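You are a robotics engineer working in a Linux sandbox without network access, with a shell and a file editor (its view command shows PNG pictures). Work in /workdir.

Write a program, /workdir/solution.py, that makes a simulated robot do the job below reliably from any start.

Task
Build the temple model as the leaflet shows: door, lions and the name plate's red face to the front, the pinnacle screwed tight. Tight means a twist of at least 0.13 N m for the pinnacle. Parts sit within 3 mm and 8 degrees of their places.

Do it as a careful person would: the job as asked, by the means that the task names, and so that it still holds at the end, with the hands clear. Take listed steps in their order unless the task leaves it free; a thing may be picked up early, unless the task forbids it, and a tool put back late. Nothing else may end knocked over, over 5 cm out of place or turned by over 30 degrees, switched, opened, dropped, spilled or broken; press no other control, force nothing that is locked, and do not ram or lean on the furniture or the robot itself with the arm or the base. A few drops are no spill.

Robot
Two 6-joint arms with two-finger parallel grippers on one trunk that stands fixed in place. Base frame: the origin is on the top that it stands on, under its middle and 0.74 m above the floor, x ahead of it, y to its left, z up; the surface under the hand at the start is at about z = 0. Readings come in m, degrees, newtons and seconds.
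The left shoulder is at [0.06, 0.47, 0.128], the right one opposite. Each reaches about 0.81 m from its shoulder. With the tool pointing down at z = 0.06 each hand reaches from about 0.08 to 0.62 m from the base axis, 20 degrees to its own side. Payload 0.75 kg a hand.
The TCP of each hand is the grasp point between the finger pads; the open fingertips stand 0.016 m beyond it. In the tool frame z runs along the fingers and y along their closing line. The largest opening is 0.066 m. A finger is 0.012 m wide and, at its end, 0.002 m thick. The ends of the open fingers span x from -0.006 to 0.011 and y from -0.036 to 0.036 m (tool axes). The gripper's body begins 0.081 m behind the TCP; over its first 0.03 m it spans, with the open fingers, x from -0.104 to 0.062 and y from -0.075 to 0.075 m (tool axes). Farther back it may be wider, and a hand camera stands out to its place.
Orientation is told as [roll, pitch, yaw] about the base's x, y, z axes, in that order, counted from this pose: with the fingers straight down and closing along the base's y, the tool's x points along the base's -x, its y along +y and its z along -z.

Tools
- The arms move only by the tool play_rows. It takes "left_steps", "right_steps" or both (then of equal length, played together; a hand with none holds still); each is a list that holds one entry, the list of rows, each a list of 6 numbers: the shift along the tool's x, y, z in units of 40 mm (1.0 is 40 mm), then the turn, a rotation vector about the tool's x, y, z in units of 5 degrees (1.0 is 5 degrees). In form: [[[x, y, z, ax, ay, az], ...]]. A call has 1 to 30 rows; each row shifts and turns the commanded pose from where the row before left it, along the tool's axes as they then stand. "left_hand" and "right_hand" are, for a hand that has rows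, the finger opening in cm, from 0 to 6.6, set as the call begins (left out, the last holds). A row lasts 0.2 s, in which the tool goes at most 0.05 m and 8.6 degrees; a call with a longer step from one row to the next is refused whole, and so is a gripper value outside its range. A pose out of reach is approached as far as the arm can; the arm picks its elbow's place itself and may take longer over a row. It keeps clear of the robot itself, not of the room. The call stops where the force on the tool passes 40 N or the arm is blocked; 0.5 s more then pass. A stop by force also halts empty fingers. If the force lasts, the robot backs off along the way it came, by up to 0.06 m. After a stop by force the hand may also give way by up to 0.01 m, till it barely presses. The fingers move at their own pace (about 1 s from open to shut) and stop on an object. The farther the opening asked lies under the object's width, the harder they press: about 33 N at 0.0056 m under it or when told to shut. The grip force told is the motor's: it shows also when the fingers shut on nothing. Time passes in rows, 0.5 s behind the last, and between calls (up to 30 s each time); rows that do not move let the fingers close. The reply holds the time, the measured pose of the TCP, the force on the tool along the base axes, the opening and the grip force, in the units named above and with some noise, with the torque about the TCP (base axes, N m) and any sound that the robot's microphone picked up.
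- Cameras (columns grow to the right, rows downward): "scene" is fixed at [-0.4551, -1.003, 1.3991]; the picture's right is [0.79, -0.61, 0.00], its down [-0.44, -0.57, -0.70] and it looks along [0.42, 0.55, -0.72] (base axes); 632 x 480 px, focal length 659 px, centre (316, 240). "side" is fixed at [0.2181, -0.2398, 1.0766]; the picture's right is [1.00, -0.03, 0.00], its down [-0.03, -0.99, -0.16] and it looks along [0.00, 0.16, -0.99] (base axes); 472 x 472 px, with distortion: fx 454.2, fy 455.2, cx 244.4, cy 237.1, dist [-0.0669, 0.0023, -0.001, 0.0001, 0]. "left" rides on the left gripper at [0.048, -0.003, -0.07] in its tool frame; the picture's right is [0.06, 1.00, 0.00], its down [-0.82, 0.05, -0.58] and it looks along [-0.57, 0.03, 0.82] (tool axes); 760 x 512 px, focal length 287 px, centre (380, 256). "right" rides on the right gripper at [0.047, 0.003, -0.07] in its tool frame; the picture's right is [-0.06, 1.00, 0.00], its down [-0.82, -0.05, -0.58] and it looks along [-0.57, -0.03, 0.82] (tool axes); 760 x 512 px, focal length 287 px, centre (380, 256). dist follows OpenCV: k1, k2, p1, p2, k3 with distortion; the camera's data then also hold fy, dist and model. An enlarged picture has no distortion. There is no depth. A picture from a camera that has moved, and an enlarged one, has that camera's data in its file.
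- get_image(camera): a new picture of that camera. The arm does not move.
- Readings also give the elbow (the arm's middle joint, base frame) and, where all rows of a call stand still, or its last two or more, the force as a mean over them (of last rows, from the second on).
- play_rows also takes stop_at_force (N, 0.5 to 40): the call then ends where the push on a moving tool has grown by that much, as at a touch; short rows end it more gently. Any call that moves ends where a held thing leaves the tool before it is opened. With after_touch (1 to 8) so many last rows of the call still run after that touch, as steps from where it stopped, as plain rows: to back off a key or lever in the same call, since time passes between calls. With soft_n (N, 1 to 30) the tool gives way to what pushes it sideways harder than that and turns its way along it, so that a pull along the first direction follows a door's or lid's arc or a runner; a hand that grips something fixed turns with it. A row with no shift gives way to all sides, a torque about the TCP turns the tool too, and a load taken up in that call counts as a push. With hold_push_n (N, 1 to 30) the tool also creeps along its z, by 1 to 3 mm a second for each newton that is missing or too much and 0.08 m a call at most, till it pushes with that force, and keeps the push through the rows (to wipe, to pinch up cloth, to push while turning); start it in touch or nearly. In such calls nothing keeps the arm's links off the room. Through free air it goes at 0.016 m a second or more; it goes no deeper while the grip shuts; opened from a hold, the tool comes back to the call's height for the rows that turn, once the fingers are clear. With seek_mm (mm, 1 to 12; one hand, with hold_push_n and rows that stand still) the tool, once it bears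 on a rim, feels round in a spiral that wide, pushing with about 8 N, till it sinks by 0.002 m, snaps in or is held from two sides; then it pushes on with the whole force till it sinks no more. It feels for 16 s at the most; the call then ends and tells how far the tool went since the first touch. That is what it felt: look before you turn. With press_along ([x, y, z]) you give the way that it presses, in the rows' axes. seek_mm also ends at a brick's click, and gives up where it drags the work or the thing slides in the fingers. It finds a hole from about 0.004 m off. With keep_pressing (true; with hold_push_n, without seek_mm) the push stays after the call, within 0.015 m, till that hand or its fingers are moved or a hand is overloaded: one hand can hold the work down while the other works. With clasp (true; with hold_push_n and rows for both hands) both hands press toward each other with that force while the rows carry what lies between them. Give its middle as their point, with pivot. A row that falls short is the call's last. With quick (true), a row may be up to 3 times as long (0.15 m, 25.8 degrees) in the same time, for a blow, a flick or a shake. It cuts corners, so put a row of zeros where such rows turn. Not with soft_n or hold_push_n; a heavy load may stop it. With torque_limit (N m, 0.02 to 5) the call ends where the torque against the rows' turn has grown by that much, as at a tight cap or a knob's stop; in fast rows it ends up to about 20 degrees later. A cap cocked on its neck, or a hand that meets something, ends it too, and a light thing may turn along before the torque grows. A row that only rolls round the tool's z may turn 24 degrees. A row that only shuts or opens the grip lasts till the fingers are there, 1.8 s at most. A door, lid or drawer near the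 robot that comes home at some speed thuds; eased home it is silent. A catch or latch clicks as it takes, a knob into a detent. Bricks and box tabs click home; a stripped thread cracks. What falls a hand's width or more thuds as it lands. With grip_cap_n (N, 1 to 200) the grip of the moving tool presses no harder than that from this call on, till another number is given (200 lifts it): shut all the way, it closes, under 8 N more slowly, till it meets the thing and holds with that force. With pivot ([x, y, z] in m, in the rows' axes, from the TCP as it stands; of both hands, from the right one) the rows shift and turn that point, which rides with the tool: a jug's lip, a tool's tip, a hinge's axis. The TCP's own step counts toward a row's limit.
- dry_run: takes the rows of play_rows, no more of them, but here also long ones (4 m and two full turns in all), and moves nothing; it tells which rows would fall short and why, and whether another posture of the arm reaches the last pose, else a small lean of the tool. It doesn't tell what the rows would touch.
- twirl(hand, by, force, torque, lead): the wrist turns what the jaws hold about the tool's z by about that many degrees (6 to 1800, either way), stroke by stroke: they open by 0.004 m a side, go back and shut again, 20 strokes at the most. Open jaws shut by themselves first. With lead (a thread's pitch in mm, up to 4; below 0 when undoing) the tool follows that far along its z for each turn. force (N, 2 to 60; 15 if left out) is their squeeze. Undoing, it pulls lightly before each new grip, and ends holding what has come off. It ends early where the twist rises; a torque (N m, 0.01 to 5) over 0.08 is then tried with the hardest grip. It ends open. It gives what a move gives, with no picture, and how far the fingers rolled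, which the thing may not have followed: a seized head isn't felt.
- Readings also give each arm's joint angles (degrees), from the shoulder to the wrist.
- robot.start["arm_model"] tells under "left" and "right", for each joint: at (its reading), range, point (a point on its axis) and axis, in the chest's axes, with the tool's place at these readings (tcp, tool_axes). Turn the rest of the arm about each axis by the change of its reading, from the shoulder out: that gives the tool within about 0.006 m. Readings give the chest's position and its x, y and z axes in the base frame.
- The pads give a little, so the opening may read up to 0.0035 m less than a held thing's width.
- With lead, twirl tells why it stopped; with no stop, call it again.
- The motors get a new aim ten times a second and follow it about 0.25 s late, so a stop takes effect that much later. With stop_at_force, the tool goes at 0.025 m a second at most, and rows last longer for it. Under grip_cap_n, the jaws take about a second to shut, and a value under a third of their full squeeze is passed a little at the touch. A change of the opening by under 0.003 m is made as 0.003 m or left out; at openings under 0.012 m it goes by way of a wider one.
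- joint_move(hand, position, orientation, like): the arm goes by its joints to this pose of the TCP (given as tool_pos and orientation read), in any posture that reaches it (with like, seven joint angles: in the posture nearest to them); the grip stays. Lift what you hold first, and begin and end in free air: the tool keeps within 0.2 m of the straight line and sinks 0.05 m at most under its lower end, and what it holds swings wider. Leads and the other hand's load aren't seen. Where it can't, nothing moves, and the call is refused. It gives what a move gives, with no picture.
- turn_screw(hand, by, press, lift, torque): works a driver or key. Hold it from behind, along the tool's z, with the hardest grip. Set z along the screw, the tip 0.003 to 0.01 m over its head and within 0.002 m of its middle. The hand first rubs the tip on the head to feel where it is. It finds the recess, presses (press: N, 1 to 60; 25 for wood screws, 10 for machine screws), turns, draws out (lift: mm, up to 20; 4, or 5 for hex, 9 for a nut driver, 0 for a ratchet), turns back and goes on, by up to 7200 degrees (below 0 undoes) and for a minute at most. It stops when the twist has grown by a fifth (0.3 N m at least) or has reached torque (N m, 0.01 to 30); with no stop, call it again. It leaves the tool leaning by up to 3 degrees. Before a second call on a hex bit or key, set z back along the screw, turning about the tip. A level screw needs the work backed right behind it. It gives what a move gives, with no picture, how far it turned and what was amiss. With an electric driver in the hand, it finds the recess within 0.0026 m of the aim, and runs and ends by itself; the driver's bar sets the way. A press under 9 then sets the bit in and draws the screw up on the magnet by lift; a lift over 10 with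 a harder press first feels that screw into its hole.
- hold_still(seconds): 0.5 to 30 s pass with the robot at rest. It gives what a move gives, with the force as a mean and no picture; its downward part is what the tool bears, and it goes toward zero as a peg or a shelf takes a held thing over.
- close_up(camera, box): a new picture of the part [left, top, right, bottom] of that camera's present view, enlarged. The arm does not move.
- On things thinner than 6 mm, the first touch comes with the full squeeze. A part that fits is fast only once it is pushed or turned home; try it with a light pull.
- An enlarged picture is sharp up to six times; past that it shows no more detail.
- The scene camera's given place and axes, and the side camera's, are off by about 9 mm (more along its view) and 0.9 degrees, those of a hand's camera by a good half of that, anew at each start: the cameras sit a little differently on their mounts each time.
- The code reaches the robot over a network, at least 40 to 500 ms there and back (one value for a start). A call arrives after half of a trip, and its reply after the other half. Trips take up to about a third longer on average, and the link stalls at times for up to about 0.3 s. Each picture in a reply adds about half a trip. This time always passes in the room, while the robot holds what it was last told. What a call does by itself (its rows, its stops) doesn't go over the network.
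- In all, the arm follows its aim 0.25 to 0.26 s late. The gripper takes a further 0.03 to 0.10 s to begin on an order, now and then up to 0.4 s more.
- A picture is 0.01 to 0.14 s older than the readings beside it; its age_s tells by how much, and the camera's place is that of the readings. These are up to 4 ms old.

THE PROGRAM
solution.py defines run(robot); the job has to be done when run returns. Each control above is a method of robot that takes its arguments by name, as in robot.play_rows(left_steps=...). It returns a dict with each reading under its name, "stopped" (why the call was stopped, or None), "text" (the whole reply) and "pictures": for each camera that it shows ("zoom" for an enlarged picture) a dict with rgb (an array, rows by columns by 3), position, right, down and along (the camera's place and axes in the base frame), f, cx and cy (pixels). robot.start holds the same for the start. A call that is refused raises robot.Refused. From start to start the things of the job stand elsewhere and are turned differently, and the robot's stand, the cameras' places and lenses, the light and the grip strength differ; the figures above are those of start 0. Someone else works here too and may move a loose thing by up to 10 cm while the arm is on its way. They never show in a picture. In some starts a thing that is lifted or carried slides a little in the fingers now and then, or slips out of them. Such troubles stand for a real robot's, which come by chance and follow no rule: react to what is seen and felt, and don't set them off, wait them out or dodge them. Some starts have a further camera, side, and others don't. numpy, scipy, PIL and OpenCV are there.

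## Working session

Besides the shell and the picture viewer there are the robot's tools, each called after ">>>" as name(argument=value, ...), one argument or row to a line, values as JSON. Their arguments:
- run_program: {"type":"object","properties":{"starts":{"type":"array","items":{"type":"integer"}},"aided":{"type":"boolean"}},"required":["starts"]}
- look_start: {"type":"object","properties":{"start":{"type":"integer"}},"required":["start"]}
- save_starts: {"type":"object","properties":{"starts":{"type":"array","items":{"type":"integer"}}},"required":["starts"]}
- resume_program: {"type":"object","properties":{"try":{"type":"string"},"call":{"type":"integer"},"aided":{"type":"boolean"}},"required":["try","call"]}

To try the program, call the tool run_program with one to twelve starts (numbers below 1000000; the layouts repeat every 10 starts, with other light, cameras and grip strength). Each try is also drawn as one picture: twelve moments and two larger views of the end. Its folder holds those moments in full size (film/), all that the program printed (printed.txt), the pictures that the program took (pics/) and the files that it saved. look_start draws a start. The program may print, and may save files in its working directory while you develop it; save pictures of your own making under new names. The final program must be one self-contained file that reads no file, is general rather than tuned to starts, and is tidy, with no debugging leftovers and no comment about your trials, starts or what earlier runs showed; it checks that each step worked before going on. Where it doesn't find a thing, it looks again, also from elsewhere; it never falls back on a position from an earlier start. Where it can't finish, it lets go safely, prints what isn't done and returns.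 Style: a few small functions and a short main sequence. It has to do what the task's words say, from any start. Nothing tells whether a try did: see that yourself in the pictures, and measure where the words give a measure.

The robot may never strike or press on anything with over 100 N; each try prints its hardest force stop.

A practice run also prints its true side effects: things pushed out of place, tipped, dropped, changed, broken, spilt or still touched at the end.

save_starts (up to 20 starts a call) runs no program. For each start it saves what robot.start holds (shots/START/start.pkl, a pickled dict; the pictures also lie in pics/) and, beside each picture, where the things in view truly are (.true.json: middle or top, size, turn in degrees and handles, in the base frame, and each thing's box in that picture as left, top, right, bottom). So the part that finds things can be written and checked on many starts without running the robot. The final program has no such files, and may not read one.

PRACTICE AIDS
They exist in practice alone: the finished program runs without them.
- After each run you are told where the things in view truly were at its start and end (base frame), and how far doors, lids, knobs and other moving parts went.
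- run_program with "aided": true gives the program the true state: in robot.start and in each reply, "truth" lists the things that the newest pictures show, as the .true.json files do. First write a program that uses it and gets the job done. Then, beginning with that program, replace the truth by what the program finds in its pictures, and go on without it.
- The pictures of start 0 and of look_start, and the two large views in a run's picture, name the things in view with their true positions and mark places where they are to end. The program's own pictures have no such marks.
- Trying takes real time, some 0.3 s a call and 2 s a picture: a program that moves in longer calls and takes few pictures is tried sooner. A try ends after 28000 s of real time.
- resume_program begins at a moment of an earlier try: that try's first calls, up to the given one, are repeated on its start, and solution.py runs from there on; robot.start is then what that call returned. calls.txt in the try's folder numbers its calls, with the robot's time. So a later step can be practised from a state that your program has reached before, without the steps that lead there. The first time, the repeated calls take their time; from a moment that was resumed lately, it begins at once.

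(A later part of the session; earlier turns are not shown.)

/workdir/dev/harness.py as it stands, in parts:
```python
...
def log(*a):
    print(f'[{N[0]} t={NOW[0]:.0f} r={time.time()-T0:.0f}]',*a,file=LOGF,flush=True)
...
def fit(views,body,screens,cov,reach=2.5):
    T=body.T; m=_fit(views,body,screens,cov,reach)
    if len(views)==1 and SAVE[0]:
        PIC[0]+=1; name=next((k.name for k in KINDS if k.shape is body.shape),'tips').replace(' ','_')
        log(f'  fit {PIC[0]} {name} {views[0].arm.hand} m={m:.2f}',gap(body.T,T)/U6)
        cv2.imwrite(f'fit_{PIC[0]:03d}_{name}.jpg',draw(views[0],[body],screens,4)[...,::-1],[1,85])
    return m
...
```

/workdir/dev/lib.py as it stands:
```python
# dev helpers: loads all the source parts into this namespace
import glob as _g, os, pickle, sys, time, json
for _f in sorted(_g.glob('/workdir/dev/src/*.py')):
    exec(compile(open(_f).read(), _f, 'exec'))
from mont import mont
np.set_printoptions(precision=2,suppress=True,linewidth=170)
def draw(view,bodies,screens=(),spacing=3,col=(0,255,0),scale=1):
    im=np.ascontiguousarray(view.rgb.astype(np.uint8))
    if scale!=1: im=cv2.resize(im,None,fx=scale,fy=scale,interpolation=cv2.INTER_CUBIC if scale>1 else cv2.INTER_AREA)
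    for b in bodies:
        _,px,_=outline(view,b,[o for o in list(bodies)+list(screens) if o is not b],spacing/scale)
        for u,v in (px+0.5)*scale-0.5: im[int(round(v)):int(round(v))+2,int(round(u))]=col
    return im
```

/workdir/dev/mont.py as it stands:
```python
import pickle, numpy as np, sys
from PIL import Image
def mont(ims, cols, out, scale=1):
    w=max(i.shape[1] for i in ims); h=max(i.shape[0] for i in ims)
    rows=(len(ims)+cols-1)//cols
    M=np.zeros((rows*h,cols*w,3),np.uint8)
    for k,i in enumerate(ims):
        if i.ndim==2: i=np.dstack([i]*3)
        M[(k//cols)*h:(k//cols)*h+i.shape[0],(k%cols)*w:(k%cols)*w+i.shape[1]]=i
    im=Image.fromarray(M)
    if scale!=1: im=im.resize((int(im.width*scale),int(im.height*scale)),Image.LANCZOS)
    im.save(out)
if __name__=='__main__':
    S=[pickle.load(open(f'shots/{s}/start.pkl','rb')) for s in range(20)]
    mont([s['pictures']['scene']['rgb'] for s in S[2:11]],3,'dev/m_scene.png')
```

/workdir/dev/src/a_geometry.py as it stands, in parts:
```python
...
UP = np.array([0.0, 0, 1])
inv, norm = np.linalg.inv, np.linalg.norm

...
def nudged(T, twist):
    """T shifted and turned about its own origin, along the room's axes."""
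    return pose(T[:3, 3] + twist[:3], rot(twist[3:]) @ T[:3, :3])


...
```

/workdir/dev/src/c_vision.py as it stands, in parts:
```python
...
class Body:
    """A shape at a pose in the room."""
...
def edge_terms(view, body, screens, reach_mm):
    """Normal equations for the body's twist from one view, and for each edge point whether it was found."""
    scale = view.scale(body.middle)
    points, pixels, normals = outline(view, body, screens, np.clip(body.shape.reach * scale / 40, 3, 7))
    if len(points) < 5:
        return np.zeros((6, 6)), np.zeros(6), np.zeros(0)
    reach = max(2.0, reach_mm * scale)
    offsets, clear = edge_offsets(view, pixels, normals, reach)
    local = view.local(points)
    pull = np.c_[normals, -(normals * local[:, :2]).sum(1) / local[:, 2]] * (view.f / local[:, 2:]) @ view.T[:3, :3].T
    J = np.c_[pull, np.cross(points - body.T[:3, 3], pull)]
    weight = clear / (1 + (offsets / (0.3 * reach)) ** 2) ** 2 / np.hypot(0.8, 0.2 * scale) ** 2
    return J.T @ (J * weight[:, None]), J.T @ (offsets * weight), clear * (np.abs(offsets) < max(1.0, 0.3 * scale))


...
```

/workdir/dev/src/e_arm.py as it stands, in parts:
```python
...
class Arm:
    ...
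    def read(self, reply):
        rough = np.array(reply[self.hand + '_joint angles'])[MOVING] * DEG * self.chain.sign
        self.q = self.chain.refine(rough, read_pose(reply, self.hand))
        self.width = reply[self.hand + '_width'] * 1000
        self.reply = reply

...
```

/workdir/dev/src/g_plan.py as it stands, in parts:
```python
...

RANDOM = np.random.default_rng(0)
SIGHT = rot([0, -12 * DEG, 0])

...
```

```bash
cd /workdir/runs/011_start3; cut -c1-220 log.txt; ls
```

```text
[0 t=0 r=0] ['stair', 'lion', 'lion', 'stupa', 'stupa', 'name plate', 'ground storey', 'large roof', 'middle storey', 'middle roof', 'top storey', 'small roof', 'lotus ring', 'pinnacle', 'base', 'slotted block', 'leaflet
[2 t=6 r=4]   go left 2 [300. 540. 260.] err [-0.04 -0.13  0.03  0.07 -0.03 -0.03]
[4 t=10 r=6]   go right 4 [ 344. -188.  187.] err [-0.04 -0.01 -0.31  0.06  0.27  0.09]
[6 t=10 r=7]   fit 1 tips right m=0.78 [-0.83 -3.26 -2.08  0.06 -0.11 -0.02]
[6 t=10 r=10]   fit 2 base right m=0.48 [-0.24  0.01 -0.03  0.    0.   -0.01]
[7 t=16 r=12]   go right 1 [ 340. -175.  155.] err [-0.17 -0.06  0.14  0.08 -0.03 -0.04]
[8 t=16 r=15]   fit 3 base right m=0.80 [ 0. -0.  0. -0.  0. -0.]
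[9 t=22 r=18]   go right 1 [ 345. -188.  215.] err [-0.14  0.09 -0.01  0.03  0.01 -0.23]
[10 t=22 r=19]   fit 4 base right m=0.80 [ 0.96  1.4   0.74  0.56 -0.07 -0.1 ]
[11 t=25 r=21]   go right 1 [ 268. -110.  160.] err [-0.16 -0.19  0.14  0.13 -0.26 -0.03]
[12 t=25 r=22]   fit 5 base right m=0.71 [-1.04  0.28 -0.23 -0.02  0.05  0.  ]
[13 t=28 r=24]   go right 1 [289. -95. 141.] err [ 0.1  -0.31  0.23 -0.06 -0.09 -0.18]
[14 t=28 r=25]   fit 6 base right m=0.72 [ 0.02 -0.29 -0.31 -0.25  0.02 -0.06]
[15 t=32 r=27]   go right 1 [ 268. -104.  138.] err [ 0.05 -0.09  0.05 -0.05 -0.12 -0.19]
[16 t=32 r=27]   fit 7 base right m=0.69 [ 0.27  0.16  0.01 -0.06 -0.1  -0.  ]
[17 t=36 r=29]   go right 1 [ 241. -104.  205.] err [-0.12 -0.19  0.21  0.04 -0.17 -0.15]
[18 t=36 r=30]   fit 8 base right m=0.76 [-0.34  0.13 -0.3  -0.03 -0.11  0.07]
[18 t=36 r=30] right [ 0.49  0.11 -0.18 -2.15  1.24  2.35] [-2.65  2.02 -1.33 -0.2  -0.1  -0.05]
[19 t=41 r=33]   go right 1 [ 300. -539.  260.] err [ 0.24  0.04 -0.06 -0.15  0.21  0.23]
[20 t=46 r=36]   go left 2 [321.  -5. 174.] err [ 0.02 -0.18  0.24  0.07  0.05 -0.19]
[22 t=46 r=38]   fit 9 tips left m=0.71 [ 3.73  1.05 -4.37  0.09  0.2  -0.01]
[22 t=46 r=40]   fit 10 base left m=0.52 [ 0.01  0.01  0.    0.    0.02 -0.01]
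[23 t=52 r=43]   go left 1 [301. -27. 146.] err [-0.1  -0.21  0.29  0.3  -0.02 -0.25]
[24 t=52 r=45]   fit 11 base left m=0.27 [ 0.38 -0.09  0.05  0.02 -0.08  0.28]
[25 t=56 r=48]   go left 1 [284. -64. 157.] err [ 0.09 -0.25  0.36 -0.07 -0.03  0.02]
[26 t=56 r=49]   fit 12 base left m=0.24 [ 0.42 -2.28 -0.01 -1.11 -0.02  0.52]
[27 t=60 r=51]   go left 1 [285. -71. 177.] err [-0.05  0.13 -0.16  0.05  0.16  0.01]
[28 t=60 r=52]   fit 13 base left m=0.22 [ 0.66 -2.32 -0.05 -1.26 -0.7  -0.11]
[29 t=64 r=54]   go left 1 [292. -76. 170.] err [-0.09 -0.34  0.24  0.07  0.03  0.2 ]
[30 t=64 r=55]   fit 14 base left m=0.23 [-0.13  0.48  1.35  0.34 -0.2   1.05]
[31 t=68 r=56]   go left 1 [328. -70. 148.] err [-0.03  0.03 -0.    0.09 -0.07  0.15]
[32 t=68 r=57]   fit 15 base left m=0.15 [-0.57 -0.38 -0.31 -0.27  1.02  0.72]
[33 t=71 r=59]   go left 1 [256. -94. 167.] err [ 0.    0.27  0.08 -0.27 -0.03  0.1 ]
[34 t=71 r=60]   fit 16 base left m=0.13 [-1.59  0.72  2.26  0.57  0.43 -0.17]
[34 t=71 r=60] left [0. 0. 0. 0. 0. 0.] [ 2.33 -4.66 -2.22  0.07 -0.18  0.15]
[34 t=71 r=60] CHECKPOINT 34 
[34 t=71 r=60] PLAN stair right lean 7.999999999999981 [ 296.72 -150.97   11.2 ] True 0.2
[35 t=78 r=64]   go left 1 [301. 540. 261.] err [-0.03 -0.02 -0.25  0.08 -0.17  0.28]
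[36 t=83 r=66]   go right 2 [128. -59. 108.] err [ 0.09  0.15 -0.13  0.08  0.09 -0.15]
[37 t=83 r=67]   fit 17 stair right m=0.58 [ 1.1   0.15 -1.62  0.96 -2.79 -0.46]
[38 t=86 r=68]   settle True 0 [-1.12  0.83  0.26  0.15  0.   -0.03]
[39 t=87 r=69]   settle True 0 [-0.06  0.15  0.06  0.01  0.05  0.21]
[40 t=88 r=70]   grip 0 -> 24.8 32.3
[41 t=88 r=70]   fit 18 stair right m=0.66 [-1.01 -0.07 -0.19 -0.04  0.39  0.09]
[43 t=94 r=74]   go right 1 [ 309. -151.  114.] err [-0.1   0.15 -0.14 -0.04  0.1  -0.12]
[44 t=94 r=75]   fit 19 stair right m=0.69 [-0.03  0.09 -0.18  0.17  0.18 -0.02]
[45 t=94 r=76]   fit 20 base right m=0.78 [-0.05 -0.18  0.26 -0.06  0.01 -0.07]
[51 t=102 r=83]   settle True 5 [ 0.05 -0.29  0.16  0.33 -0.3   0.14]
[52 t=104 r=84]  enter [-0.76 -0.5  -5.18 -0.92  0.71 -0.07] F [-3.1, -5.5, 0.4]
[53 t=106 r=86]  down [ 0.81  0.09 -0.27 -0.17 -0.12  0.21] [0.8, 0.8, 14.8]
[54 t=106 r=87]   fit 21 stair right m=0.69 [-0.41  0.1   0.4   0.15  0.48 -0.03]
[55 t=108 r=88]   grip 35.8 -> 35.7 0.1
[57 t=110 r=90]   fit 22 stair right m=0.79 [ 0.67 -0.67 -0.01 -0.88 -0.91 -0.75]
[57 t=110 r=90] PLACED stair [ 1.06 -0.47  0.11 -0.9  -0.51 -0.57]
[57 t=110 r=90] CHECKPOINT 57 
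[57 t=110 r=90] PLAN lion left lean 15.999999999999993 [ 262.69 -111.6    11.21] True 0.3
[58 t=115 r=93]   go right 1 [ 300. -539.  260.] err [ 0.4   0.08 -0.   -0.16  0.18  0.57]
[59 t=119 r=95]   go left 2 [249. 179. 108.] err [ 0.1  -0.46  0.34 -0.16  0.01  0.01]
[60 t=119 r=96]   fit 23 lion left m=0.18 [-0.4  -0.51 -0.19 -0.12  0.02  1.67]
[60 t=119 r=96] Traceback (most recent call last):
  File "solution.py", line 54, in run
    for kind,seat in FRONT_ROW[:3]: put(S,base,kind,seat); checkpoint((S,base))
                                    ~~~^^^^^^^^^^^^^^^^^^
  File "solution.py", line 35, in put
    take(S,arm,body,G[g],W[g])
    ~~~~^^^^^^^^^^^^^^^^^^^^^^
  File "/workdir/dev/src/i_work.py", line 98, in take
    raise Trouble('the %s is not where it was' % body.kind.name)
<run_path>.Trouble: the lion is not where it was

calls.txt
ck_34.pkl
ck_57.pkl
film
film.png
fit_001_tips.jpg
fit_002_base.jpg
fit_003_base.jpg
fit_004_base.jpg
fit_005_base.jpg
fit_006_base.jpg
fit_007_base.jpg
fit_008_base.jpg
fit_009_tips.jpg
fit_010_base.jpg
fit_011_base.jpg
fit_012_base.jpg
fit_013_base.jpg
fit_014_base.jpg
fit_015_base.jpg
fit_016_base.jpg
fit_017_stair.jpg
fit_018_stair.jpg
fit_019_stair.jpg
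fit_020_base.jpg
fit_021_stair.jpg
fit_022_stair.jpg
fit_023_lion.jpg
log.txt
pics
printed.txt
solution.py
```

```bash
cd /workdir/runs/011_start3; cat > /workdir/dev/show.py <<'EOF'
import sys,glob,cv2,numpy as np
sys.path.insert(0,'/workdir/dev')
from mont import mont
d=glob.glob(f'/workdir/runs/{sys.argv[1]}*')[0]; ims=[]
for n in sys.argv[2].split(','):
    for k in (range(int(n.split('-')[0]),int(n.split('-')[1])+1) if '-' in n else [int(n)]):
        for f in glob.glob(f'{d}/fit_{k:03d}_*'):
            im=cv2.imread(f)[...,::-1]; s=float(sys.argv[4]) if len(sys.argv)>4 else .7
            im=np.ascontiguousarray(cv2.resize(im,None,fx=s,fy=s,interpolation=cv2.INTER_AREA)); cv2.putText(im,str(k),(5,20),0,.7,(0,255,255),2); ims.append(im)
mont(ims,int(sys.argv[3]) if len(sys.argv)>3 else 3,'/workdir/dev/m.png')
EOF
python3 /workdir/dev/show.py 011 2,10,17-22,9 3
```

```text
(no output)
```

View /workdir/dev/m.png

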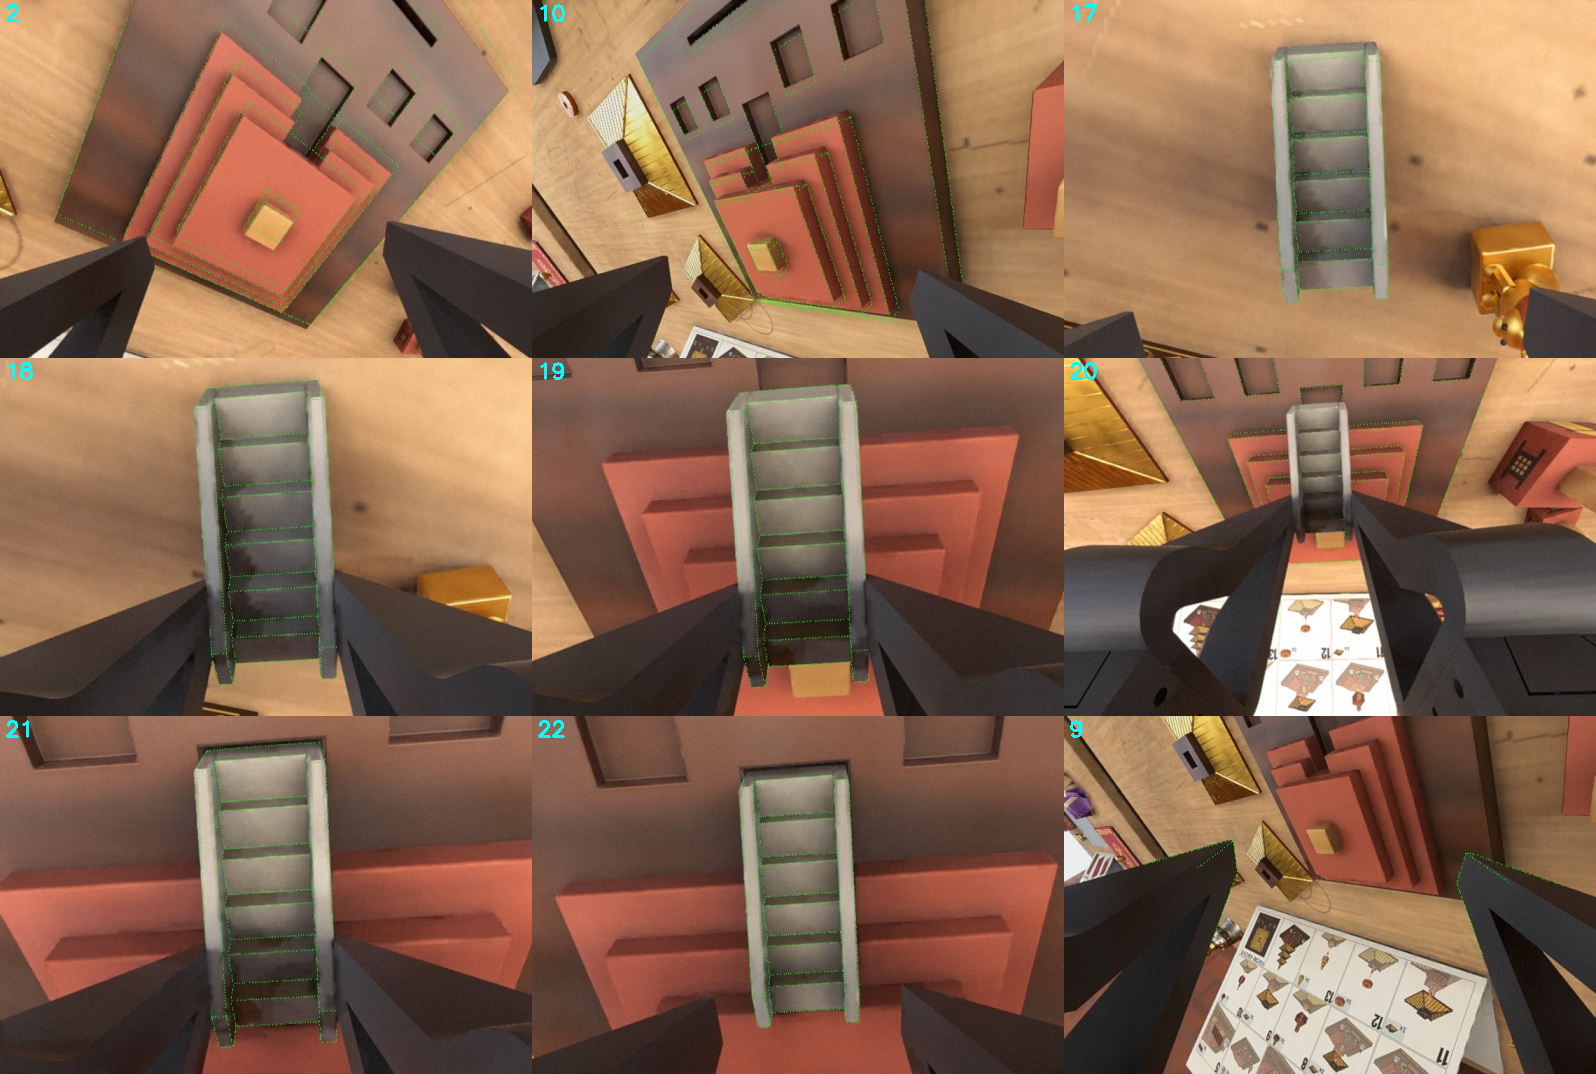

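```bash
cd /workdir/dev; export OMP_NUM_THREADS=1 OPENBLAS_NUM_THREADS=1
python3 - <<'EOF'
s=open('src/c_vision.py').read()
s=s.replace("np.hypot(0.8, 0.2 * scale) ** 2\n","np.hypot(0.8, 0.2 * scale) ** 2 * min(1, 45 / len(points))\n")
s+='''

def fit_hard(views, body, screens, covariance, tries, good=0.68):
    """Fits again from poses round the best so far, till one matches well."""
    best = fit(views, body, screens, covariance, 4)
    for twist in RANDOM.multivariate_normal(np.zeros(6), covariance / 3, tries):
        if best > good:
            break
        trial = Body(body.shape, nudged(body.T, twist))
        match = fit(views, trial, screens, covariance, 5)
        if match > best:
            best, body.T = match, trial.T
    return best
'''
open('src/c_vision.py','w').write(s)
s=open('src/g_plan.py').read(); s=s.replace("RANDOM = np.random.default_rng(0)\n",""); open('src/g_plan.py','w').write(s)
s=open('src/a_geometry.py').read(); s=s.replace("inv, norm =","RANDOM = np.random.default_rng(0)\ninv, norm ="); open('src/a_geometry.py','w').write(s)
EOF
cat > c1.py <<'EOF'
from lib import *
exec(open('harness.py').read())
class Rb: pass
import glob
# colour samples from calibrated views
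CAL=pickle.load(open('cal.pkl','rb'))
def chroma(rgb): l=np.log(rgb+8); return np.stack([l[...,0]-l[...,1],l[...,2]-l[...,1],l[...,1]],-1)
ims=[]
for s in range(20):
    st=pickle.load(open(f'../shots/{s}/start.pkl','rb')); row=[]
    for h in('left','right'):
        rgb=np.asarray(st['pictures'][h]['rgb'],np.float32); c=chroma(rgb[:190]).reshape(-1,3); row.append(np.median(c,0))
        if s<12 and h=='right': ims.append(rgb.astype(np.uint8)[:330:2,::2])
    print(s,*row)
mont(ims,4,'m.png')
EOF
python3 c1.py
```

```text
0 [ 0.27 -0.35  5.07] [ 0.26 -0.3   4.84]
1 [ 0.29 -0.37  4.98] [ 0.3  -0.36  4.99]
2 [ 0.27 -0.39  5.04] [ 0.29 -0.39  4.98]
3 [ 0.24 -0.31  5.08] [ 0.27 -0.34  5.06]
4 [ 0.28 -0.37  5.02] [ 0.27 -0.36  4.96]
5 [ 0.31 -0.37  5.18] [ 0.32 -0.39  5.17]
6 [ 0.27 -0.35  4.93] [ 0.3  -0.35  4.8 ]
7 [ 0.38 -0.48  4.96] [ 0.26 -0.39  4.8 ]
8 [ 0.29 -0.4   5.28] [ 0.25 -0.37  5.31]
9 [ 0.27 -0.36  4.93] [ 0.32 -0.37  4.76]
10 [ 0.31 -0.38  4.84] [ 0.33 -0.4   4.89]
11 [ 0.3  -0.39  5.12] [ 0.27 -0.38  5.11]
12 [ 0.26 -0.37  5.05] [ 0.39 -0.42  4.82]
13 [ 0.32 -0.4   4.99] [ 0.28 -0.35  5.02]
14 [ 0.3  -0.39  5.14] [ 0.26 -0.36  4.98]
15 [ 0.27 -0.37  5.06] [ 0.28 -0.4   4.98]
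16 [ 0.4  -0.43  5.03] [ 0.36 -0.43  4.86]
17 [ 0.34 -0.42  5.03] [ 0.31 -0.4   4.95]
18 [ 0.28 -0.35  5.14] [ 0.25 -0.34  5.15]
19 [ 0.3  -0.32  5.  ] [ 0.26 -0.31  4.92]
```

View /workdir/dev/m.png

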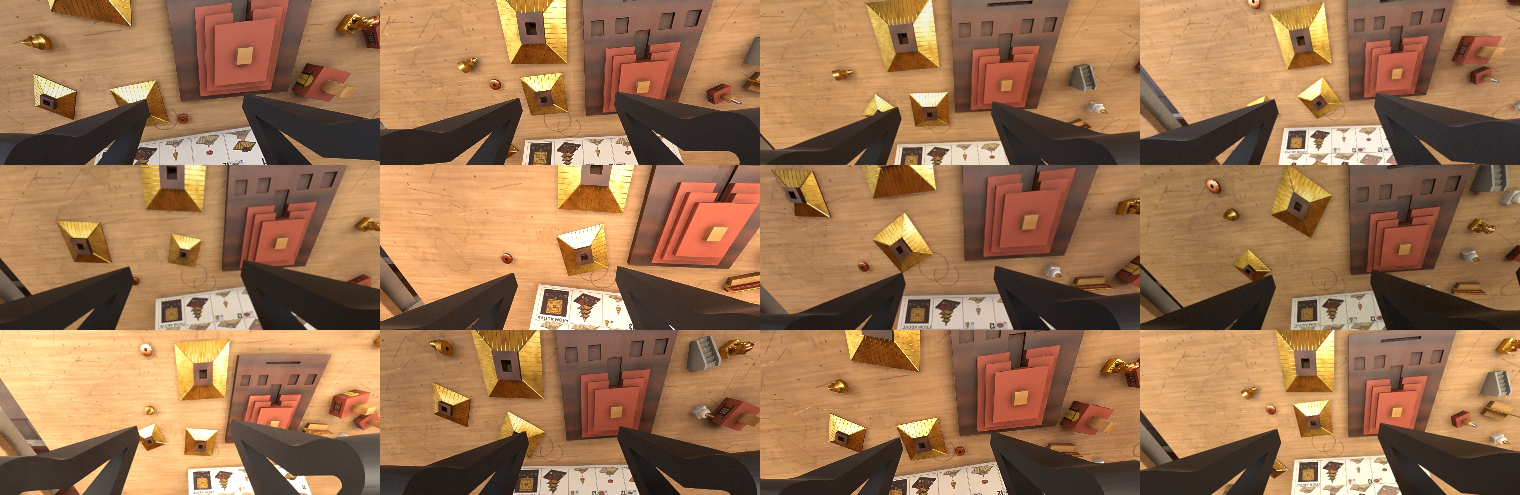

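```bash
cd /workdir; ls; ls dev dev/src; wc -l dev/src/*.py; cat dev/src/a_geometry.py dev/src/b_models.py
```

```text
dev
pics
runs
shots
solution.py
start0
dev:
__pycache__
a1.py
a2.py
a3.py
c1.py
cal.pkl
e1.py
e2.py
err.pkl
err2.pkl
f1.py
fake.py
harness.py
kin.py
lib.py
log.txt
m.png
m2.png
m3.py
m_scene.png
measure.py
measure2.py
mont.py
o1.txt
o2.txt
old
params.json
plot.py
pmodels.py
show.py
src
survey.py
t1.py

dev/src:
a_geometry.py
b_models.py
c_vision.py
d_kin.py
e_arm.py
f_scene.py
g_plan.py
i_work.py
  182 dev/src/a_geometry.py
  122 dev/src/b_models.py
  158 dev/src/c_vision.py
   79 dev/src/d_kin.py
  174 dev/src/e_arm.py
  114 dev/src/f_scene.py
  139 dev/src/g_plan.py
  136 dev/src/i_work.py
 1104 total
import functools
import itertools

import cv2
import numpy as np
from scipy.linalg import block_diag
from scipy.spatial import ConvexHull
from scipy.spatial.transform import Rotation

# ---------------------------------------------------------------- poses (mm, radians)

DEG = np.pi / 180
UP = np.array([0.0, 0, 1])
RANDOM = np.random.default_rng(0)
inv, norm = np.linalg.inv, np.linalg.norm


def rot(vector):
    return cv2.Rodrigues(np.asarray(vector, float))[0]


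def rotvec(R):
    return Rotation.from_matrix(R).as_rotvec()


def pose(p=(0, 0, 0), R=np.eye(3)):
    T = np.eye(4)
    T[:3, :3], T[:3, 3] = R, p
    return T


def flat(x, y, z=0.0, yaw=0.0):
    return pose((x, y, z), rot(UP * yaw))


def apply(T, points):
    return np.asarray(points, float) @ T[:3, :3].T + T[:3, 3]


def nudged(T, twist):
    """T shifted and turned about its own origin, along the room's axes."""
    return pose(T[:3, 3] + twist[:3], rot(twist[3:]) @ T[:3, :3])


def gap(A, B):
    """The twist that takes B to A."""
    return np.r_[A[:3, 3] - B[:3, 3], rotvec(A[:3, :3] @ B[:3, :3].T)]


def lifted(T, height):
    return pose(UP * height) @ T


def yaw_of(T):
    return np.arctan2(T[1, 0] - T[0, 1], T[0, 0] + T[1, 1])


def unit(v):
    return v / (norm(v, axis=-1, keepdims=True) + 1e-12)


def spread(n):
    """n numbers in [0, 1), of which those under any bound are evenly spaced."""
    return (np.arange(n) * 0.6180339887) % 1


# ---------------------------------------------------------------- shapes made of convex solids

class Solid:
    """The convex hull of some points, with a colour and a radius on its edges."""

    def __init__(self, points, colour=None, radius=0.0):
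        self.hull = ConvexHull(np.asarray(points, float))
        self.colour, self.radius = colour, radius
        self.points = self.hull.points[self.hull.vertices]
        self.planes = np.unique(self.hull.equations.round(5), axis=0)
        self.middle = self.points.mean(0)
        self.reach = norm(self.points - self.middle, axis=1).max()

    def depth(self, points):
        """How far points lie inside (below 0: outside)."""
        return -(points @ self.planes[:, :3].T + self.planes[:, 3]).max(1)

    def hides(self, eye, points):
        ray = points - eye
        length = norm(ray, axis=1)
        near = norm(np.cross(ray, self.middle - eye), axis=1) < self.reach * length
        start = self.planes[:, :3] @ eye + self.planes[:, 3] + 0.02
        slope = ray[near] @ self.planes[:, :3].T + 1e-12
        cut = -start / slope
        enter = np.where(slope < 0, cut, 0).max(1, initial=0)
        leave = np.where(slope > 0, cut, 1).min(1, initial=1)
        near[near] = enter < leave
        return near

    def edge_samples(self):
        """Rows of: point, direction, the two face normals, length, radius."""
        hull, rows = self.hull, []
        for face, corner in itertools.product(range(len(hull.simplices)), range(3)):
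            other = hull.neighbors[face, corner]
            n1, n2 = hull.equations[face, :3], hull.equations[other, :3]
            a, b = hull.points[np.delete(hull.simplices[face], corner)]
            length = norm(b - a)
            if other > face and n1 @ n2 < 0.9999 and length > 0.3:
                n = int(length / 0.6) + 1
                along = a + np.outer((np.arange(n) + 0.5) / n, b - a)
                rest = np.r_[(b - a) / length, n1, n2, length / n, self.radius]
                rows.append(np.c_[along, np.tile(rest, (n, 1))])
        return np.vstack(rows)

    def face_samples(self, pitch):
        """Rows of: point, normal, area, colour."""
        corners = self.hull.points[self.hull.simplices]
        area = norm(np.cross(corners[:, 1] - corners[:, 0], corners[:, 2] - corners[:, 0]), axis=1) / 2
        n = int(area.sum() / pitch ** 2) + 1
        face = np.searchsorted(np.cumsum(area), (np.arange(n) + 0.5) / n * area.sum())
        u, v = np.sqrt((np.arange(n) * 0.7548776662) % 1), (np.arange(n) * 0.5698402910) % 1
        points = np.einsum('nk,nkd->nd', np.c_[1 - u, u * v, u * (1 - v)], corners[face])
        colour = -1 if self.colour is None else self.colour
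        return np.c_[points, self.hull.equations[face, :3], np.full(n, area.sum() / n), np.full(n, colour)]


def box(x, y, z, colour=None, radius=0.0):
    """x, y, z are (from, to); a single number is a width about the axis."""
    x, y = [(-s / 2, s / 2) if np.isscalar(s) else s for s in (x, y)]
    return Solid(list(itertools.product(x, y, z)), colour, radius)


def lathe(profile, colour=None, sides=32, at=(0, 0), phase=0.0):
    """A convex profile of (radius, height) turned about an upright axis."""
    turn = (np.arange(sides) + phase) * 2 * np.pi / sides
    return Solid([(at[0] + r * np.cos(a), at[1] + r * np.sin(a), z) for r, z in profile for a in turn], colour)


def ball(middle, radii, colour):
    ring = [(np.cos(a), np.sin(a)) for a in np.linspace(-82, 82, 10) * DEG]
    return Solid(lathe(ring, sides=18).points * radii + middle, colour)


def turned(solid, yaw):
    return Solid(apply(flat(0, 0, 0, yaw), solid.points), solid.colour, solid.radius)


class Shape:
    """Solids, with points sampled on their edges and faces."""

    def __init__(self, solids):
        self.solids = solids
        self.points = np.vstack([s.points for s in solids])
        low, high = self.points.min(0), self.points.max(0)
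        self.middle, self.size = (low + high) / 2, high - low
        self.reach = norm(self.points - self.middle, axis=1).max()

    def edges(self):
        rows = np.vstack([s.edge_samples() for s in self.solids])
        at, n1, n2 = rows[:, :3], 0.02 * rows[:, 6:9], 0.02 * rows[:, 9:12]
        abuts = np.maximum(self.depth(at + n1 - n2), self.depth(at + n2 - n1)) > 0.015
        seam = abuts & (self.depth(at + n1 + n2) < 0)
        return rows[(self.depth(at) < 0.02) & ~seam]

    def faces(self):
        rows = np.vstack([s.face_samples(self.reach / 30) for s in self.solids])
        return rows[(self.depth(rows[:, :3] + 0.02 * rows[:, 3:6]) < 0) & (rows[:, 7] >= 0)]

    def cloud(self):
        """Points all over the surface, for telling how near the hand comes."""
        pitch = max(3.0, self.reach / 20)
        edges = self.edges[(self.edges[:, 6:9] * self.edges[:, 9:12]).sum(1) < 0.8]
        faces = np.vstack([s.face_samples(pitch) for s in self.solids])[:, :3]
        return np.vstack([edges[spread(len(edges)) < edges[:, 12] / pitch * 1.5, :3], faces[self.depth(faces) < 0.01]])

    def depth(self, points):
        return np.max([s.depth(points) for s in self.solids], axis=0)

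    def hides(self, eye, points):
        hidden = np.zeros(len(points), bool)
        for solid in self.solids:
            hidden[~hidden] = solid.hides(eye, points[~hidden])
        return hidden


# ---------------------------------------------------------------- the kit (x points to the temple's back)

GOLD, RED, PALE, DARK, WOOD, COPPER = range(6)
SKIN = 0.06
PLATE_TOP, TERRACE_TOP, TOWER_X, POCKET_DEPTH = 17.2, 53.0, 36.7, 6.0


class Kind:
    """A sort of part.

    It looks the same in so many turns (0: round). Each grip is a place for the pads, the angles
    of their closing line, and the part's width there. A part goes in by so much from the first touch."""

    def __init__(self, name, solids, turns=1, grips=(), goes_in=0.0, top=None):
        self.name, self.shape, self.turns = name, Shape(solids), turns
        self.grips, self.goes_in, self.top = grips, goes_in, top

    def hull(self):
        return Solid(self.shape.points)


def mark(x, y, z, colour=None):
    """The mouth of a hole, or a painted patch, on a level face."""
    return box(x, y, (z - 1, z + SKIN), colour)


def make_base():
    solids = [box(233, 216, (0, PLATE_TOP), DARK), box((25.7, 47.7), 22, (TERRACE_TOP, 64.2), WOOD, 0.8)]
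    for half, low, high in ((67.45, PLATE_TOP, 29.1), (54.8, 29.1, 41)):
        solids += [box((TOWER_X - half, -5.7), y, (low, high), RED) for y in ((-half, -13.75), (13.75, half))]
        solids.append(box((-5.7, TOWER_X + half), 2 * half, (low, high), RED))
    solids.append(box((-5.7, 79.1), 84.7, (41, TERRACE_TOP), RED))
    solids += [mark((-76.2, -52.8), (y - 11.7, y + 11.7), PLATE_TOP) for y in (-83, -39, 39, 83)]
    solids += [mark((-102.65, -98.35), 81.6, PLATE_TOP), mark((-54.7, -30.75), 27.5, PLATE_TOP)]
    return Kind('base', solids)


def make_stair():
    side = [(-23.5, 0), (23.5, 0), (23.5, 49.3), (14.3, 49.3), (-23.5, 17.2)]
    solids = [Solid([(x, s * y, z) for x, z in side for y in (9.7, 13)], PALE, 0.5) for s in (-1, 1)]
    tops = np.r_[0, 11.3 + 6.2 * np.arange(6)]
    solids += [box((-23.5 + 7.85 * k, 23.5), 19.4, tops[k:k + 2], PALE) for k in range(6)]
    return Kind('stair', solids, 1, [((10, 0, 39), (0, 180), 26)], 41 - PLATE_TOP + POCKET_DEPTH)


def make_lion():
    solids = [box(22, 22, (0, 16.7), GOLD, 0.7), ball((3.9, 0, 22.7), (6.8, 7.8, 5.4), GOLD),
              ball((-1.3, 0, 31), (6.3, 6.8, 10), GOLD), ball((-0.7, 0, 41.8), (6.3, 8.7, 8.6), COPPER),
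              ball((-6.1, 0, 42.9), (3.8, 5.5, 4.7), GOLD), ball((9, 0, 32.4), (1.8, 2, 7.5), COPPER)]
    solids += [lathe([(2.1, 16.7), (2.1, 30.5)], GOLD, 8, (-6.1, y)) for y in (-4.6, 4.6)]
    return Kind('lion', solids, 1, [((0, 0, 13.5), SQUARE, 22)], POCKET_DEPTH)


def make_stupa():
    solids = [box(22, 22, (0, 16), PALE, 0.7), lathe([(8.4, 16), (10.5, 22.4), (9.5, 25.6), (7.9, 28.9)], PALE, 24),
              lathe([(3, 28.9), (5.1, 34.8), (2.8, 37.7)], GOLD, 16), lathe([(3.8, 38.8), (2.4, 43), (0.5, 49.5)], GOLD, 16)]
    return Kind('stupa', solids, 4, [((0, 0, 13.5), SQUARE, 22)], POCKET_DEPTH)


def make_plate():
    solids = [box(2.8, 80, (0, 30), GOLD, 0.3), box((-1.4 - SKIN, 0), 75.2, (2.4, 27.6), RED)]
    return Kind('name plate', solids, 1, [((0, 0, 21), (90, 270), 2.8)], POCKET_DEPTH)


def make_storey(name, width, height, tenon, tenon_top, extra=(), turns=4):
    solids = [box(width, width, (0, height), RED, 0.5), box(tenon, tenon, (height, tenon_top), WOOD, 0.8), *extra]
    grips = [((0, 0, height + 8), SQUARE, tenon)]
    return Kind(name, solids, turns, grips, 11.3, height)


def make_roof(name, width, collar, hole, height, goes_in):
    slope = [(sx * a / 2, sy * a / 2, z) for a, z in ((width, 3.2), (collar, height - 9.6)) for sx in (-1, 1) for sy in (-1, 1)]
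    solids = [box(width, width, (0, 3.2), RED), Solid(slope, GOLD), box(collar, collar, (height - 9.6, height), DARK),
              mark(hole, hole, height, DARK)]
    return Kind(name, solids, 4, [((0, 0, height - 2.5), SQUARE, collar)], goes_in, height)


SQUARE, ROUND = (0, 90, 180, 270), range(0, 360, 30)
BASE, STAIR, LION, STUPA, PLATE = make_base(), make_stair(), make_lion(), make_stupa(), make_plate()
GROUND = make_storey('ground storey', 54.2, 41.7, 17.9, 81.9, [box((-27.1 - SKIN, 0), 14, (1, 33), GOLD)], 1)
MIDDLE = make_storey('middle storey', 42.2, 21.8, 13.8, 59)
TOP = make_storey('top storey', 32.1, 21.8, 10.8, 45.2, [lathe([(2.95, 45.2), (2.95, 62.7), (1.8, 63.9)], PALE, 24)])
LARGE_ROOF = make_roof('large roof', 125.1, 46.1, 18.3, 28.8, 40.2)
MIDDLE_ROOF = make_roof('middle roof', 99.1, 35.7, 14.3, 25.6, 37.2)
SMALL_ROOF = make_roof('small roof', 76.1, 24, 11.5, 24.9, 23.4)
RING = Kind('lotus ring', [lathe([(12.55, 0), (12.55, 6.8), (3.8, 8)], COPPER), lathe([(3.65, 7), (3.65, 8 + SKIN)], None, 24)],
            0, [((0, 0, 6.5), ROUND, 25)], 17.2, 8)
PINNACLE = Kind('pinnacle', [lathe([(11.5, 0), (11.5, 12.3), (3.7, 18)], GOLD), lathe([(3.7, 18), (8.4, 22.2), (3.9, 27.2)], GOLD),
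                             lathe([(3.9, 27.2), (5.4, 31), (0.9, 40)], GOLD)], 0, [((0, 0, 7), ROUND, 23)], 9.5)
BLOCK = Kind('slotted block', [box(x, 60, (0, 14), WOOD, 0.8) for x in ((-18, -2), (2, 18))], 2)
LEAFLET = Kind('leaflet', [Solid([(x, y, z) for x, z in ((-96.5, 0), (96.5, 0), (30, 265)) for y in (-210, 210)], PALE)])
TOWER = [GROUND, LARGE_ROOF, MIDDLE, MIDDLE_ROOF, TOP, SMALL_ROOF, RING, PINNACLE]
SUNK = PLATE_TOP - POCKET_DEPTH
FRONT_ROW = [(STAIR, flat(-30.2, 0, SUNK)), (LION, flat(-64.5, 39, SUNK)), (LION, flat(-64.5, -39, SUNK)),
             (STUPA, flat(-64.5, 83, SUNK)), (STUPA, flat(-64.5, -83, SUNK)), (PLATE, flat(-100.5, 0, SUNK))]


# ---------------------------------------------------------------- the gripper (in the tool's frame)

PADS = np.array([3.0, 0, 11])
GRIPPER_BODY = [box((-25, 25), 150, (-112, -68)), box((-60, 45), 90, (-235, -95)), box((-104, -55), 46, (-140, -93)),
                box((25, 70), 36, (-105, -62))]


def finger_solids(width, sections):
    """Both fingers, from sections of (z, x from, x to, inner y, outer y)."""
    return [Solid([(x, side * (width / 2 + y), z) for z, x0, x1, y0, y1 in pair for x in (x0, x1) for y in (y0, y1)])
            for side in (-1, 1) for pair in zip(sections, sections[1:])]


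@functools.lru_cache(None)
def fingers(width):
    return Shape(finger_solids(width, [(16, -3, 9.5, 0, 2), (-14, -13.5, 14, 1, 20), (-41, -28, 28, 2, 28), (-68, -28, 25, 2, 28)]))


def fingertips(width):
    shape = Shape(finger_solids(width, [(16, -1.4, 8.6, 0, 1.6), (-14, -12.6, 13.1, 3.25, 19.5)]))
    shape.edges = shape.edges[shape.edges[:, 2] > -6]
    return shape
```

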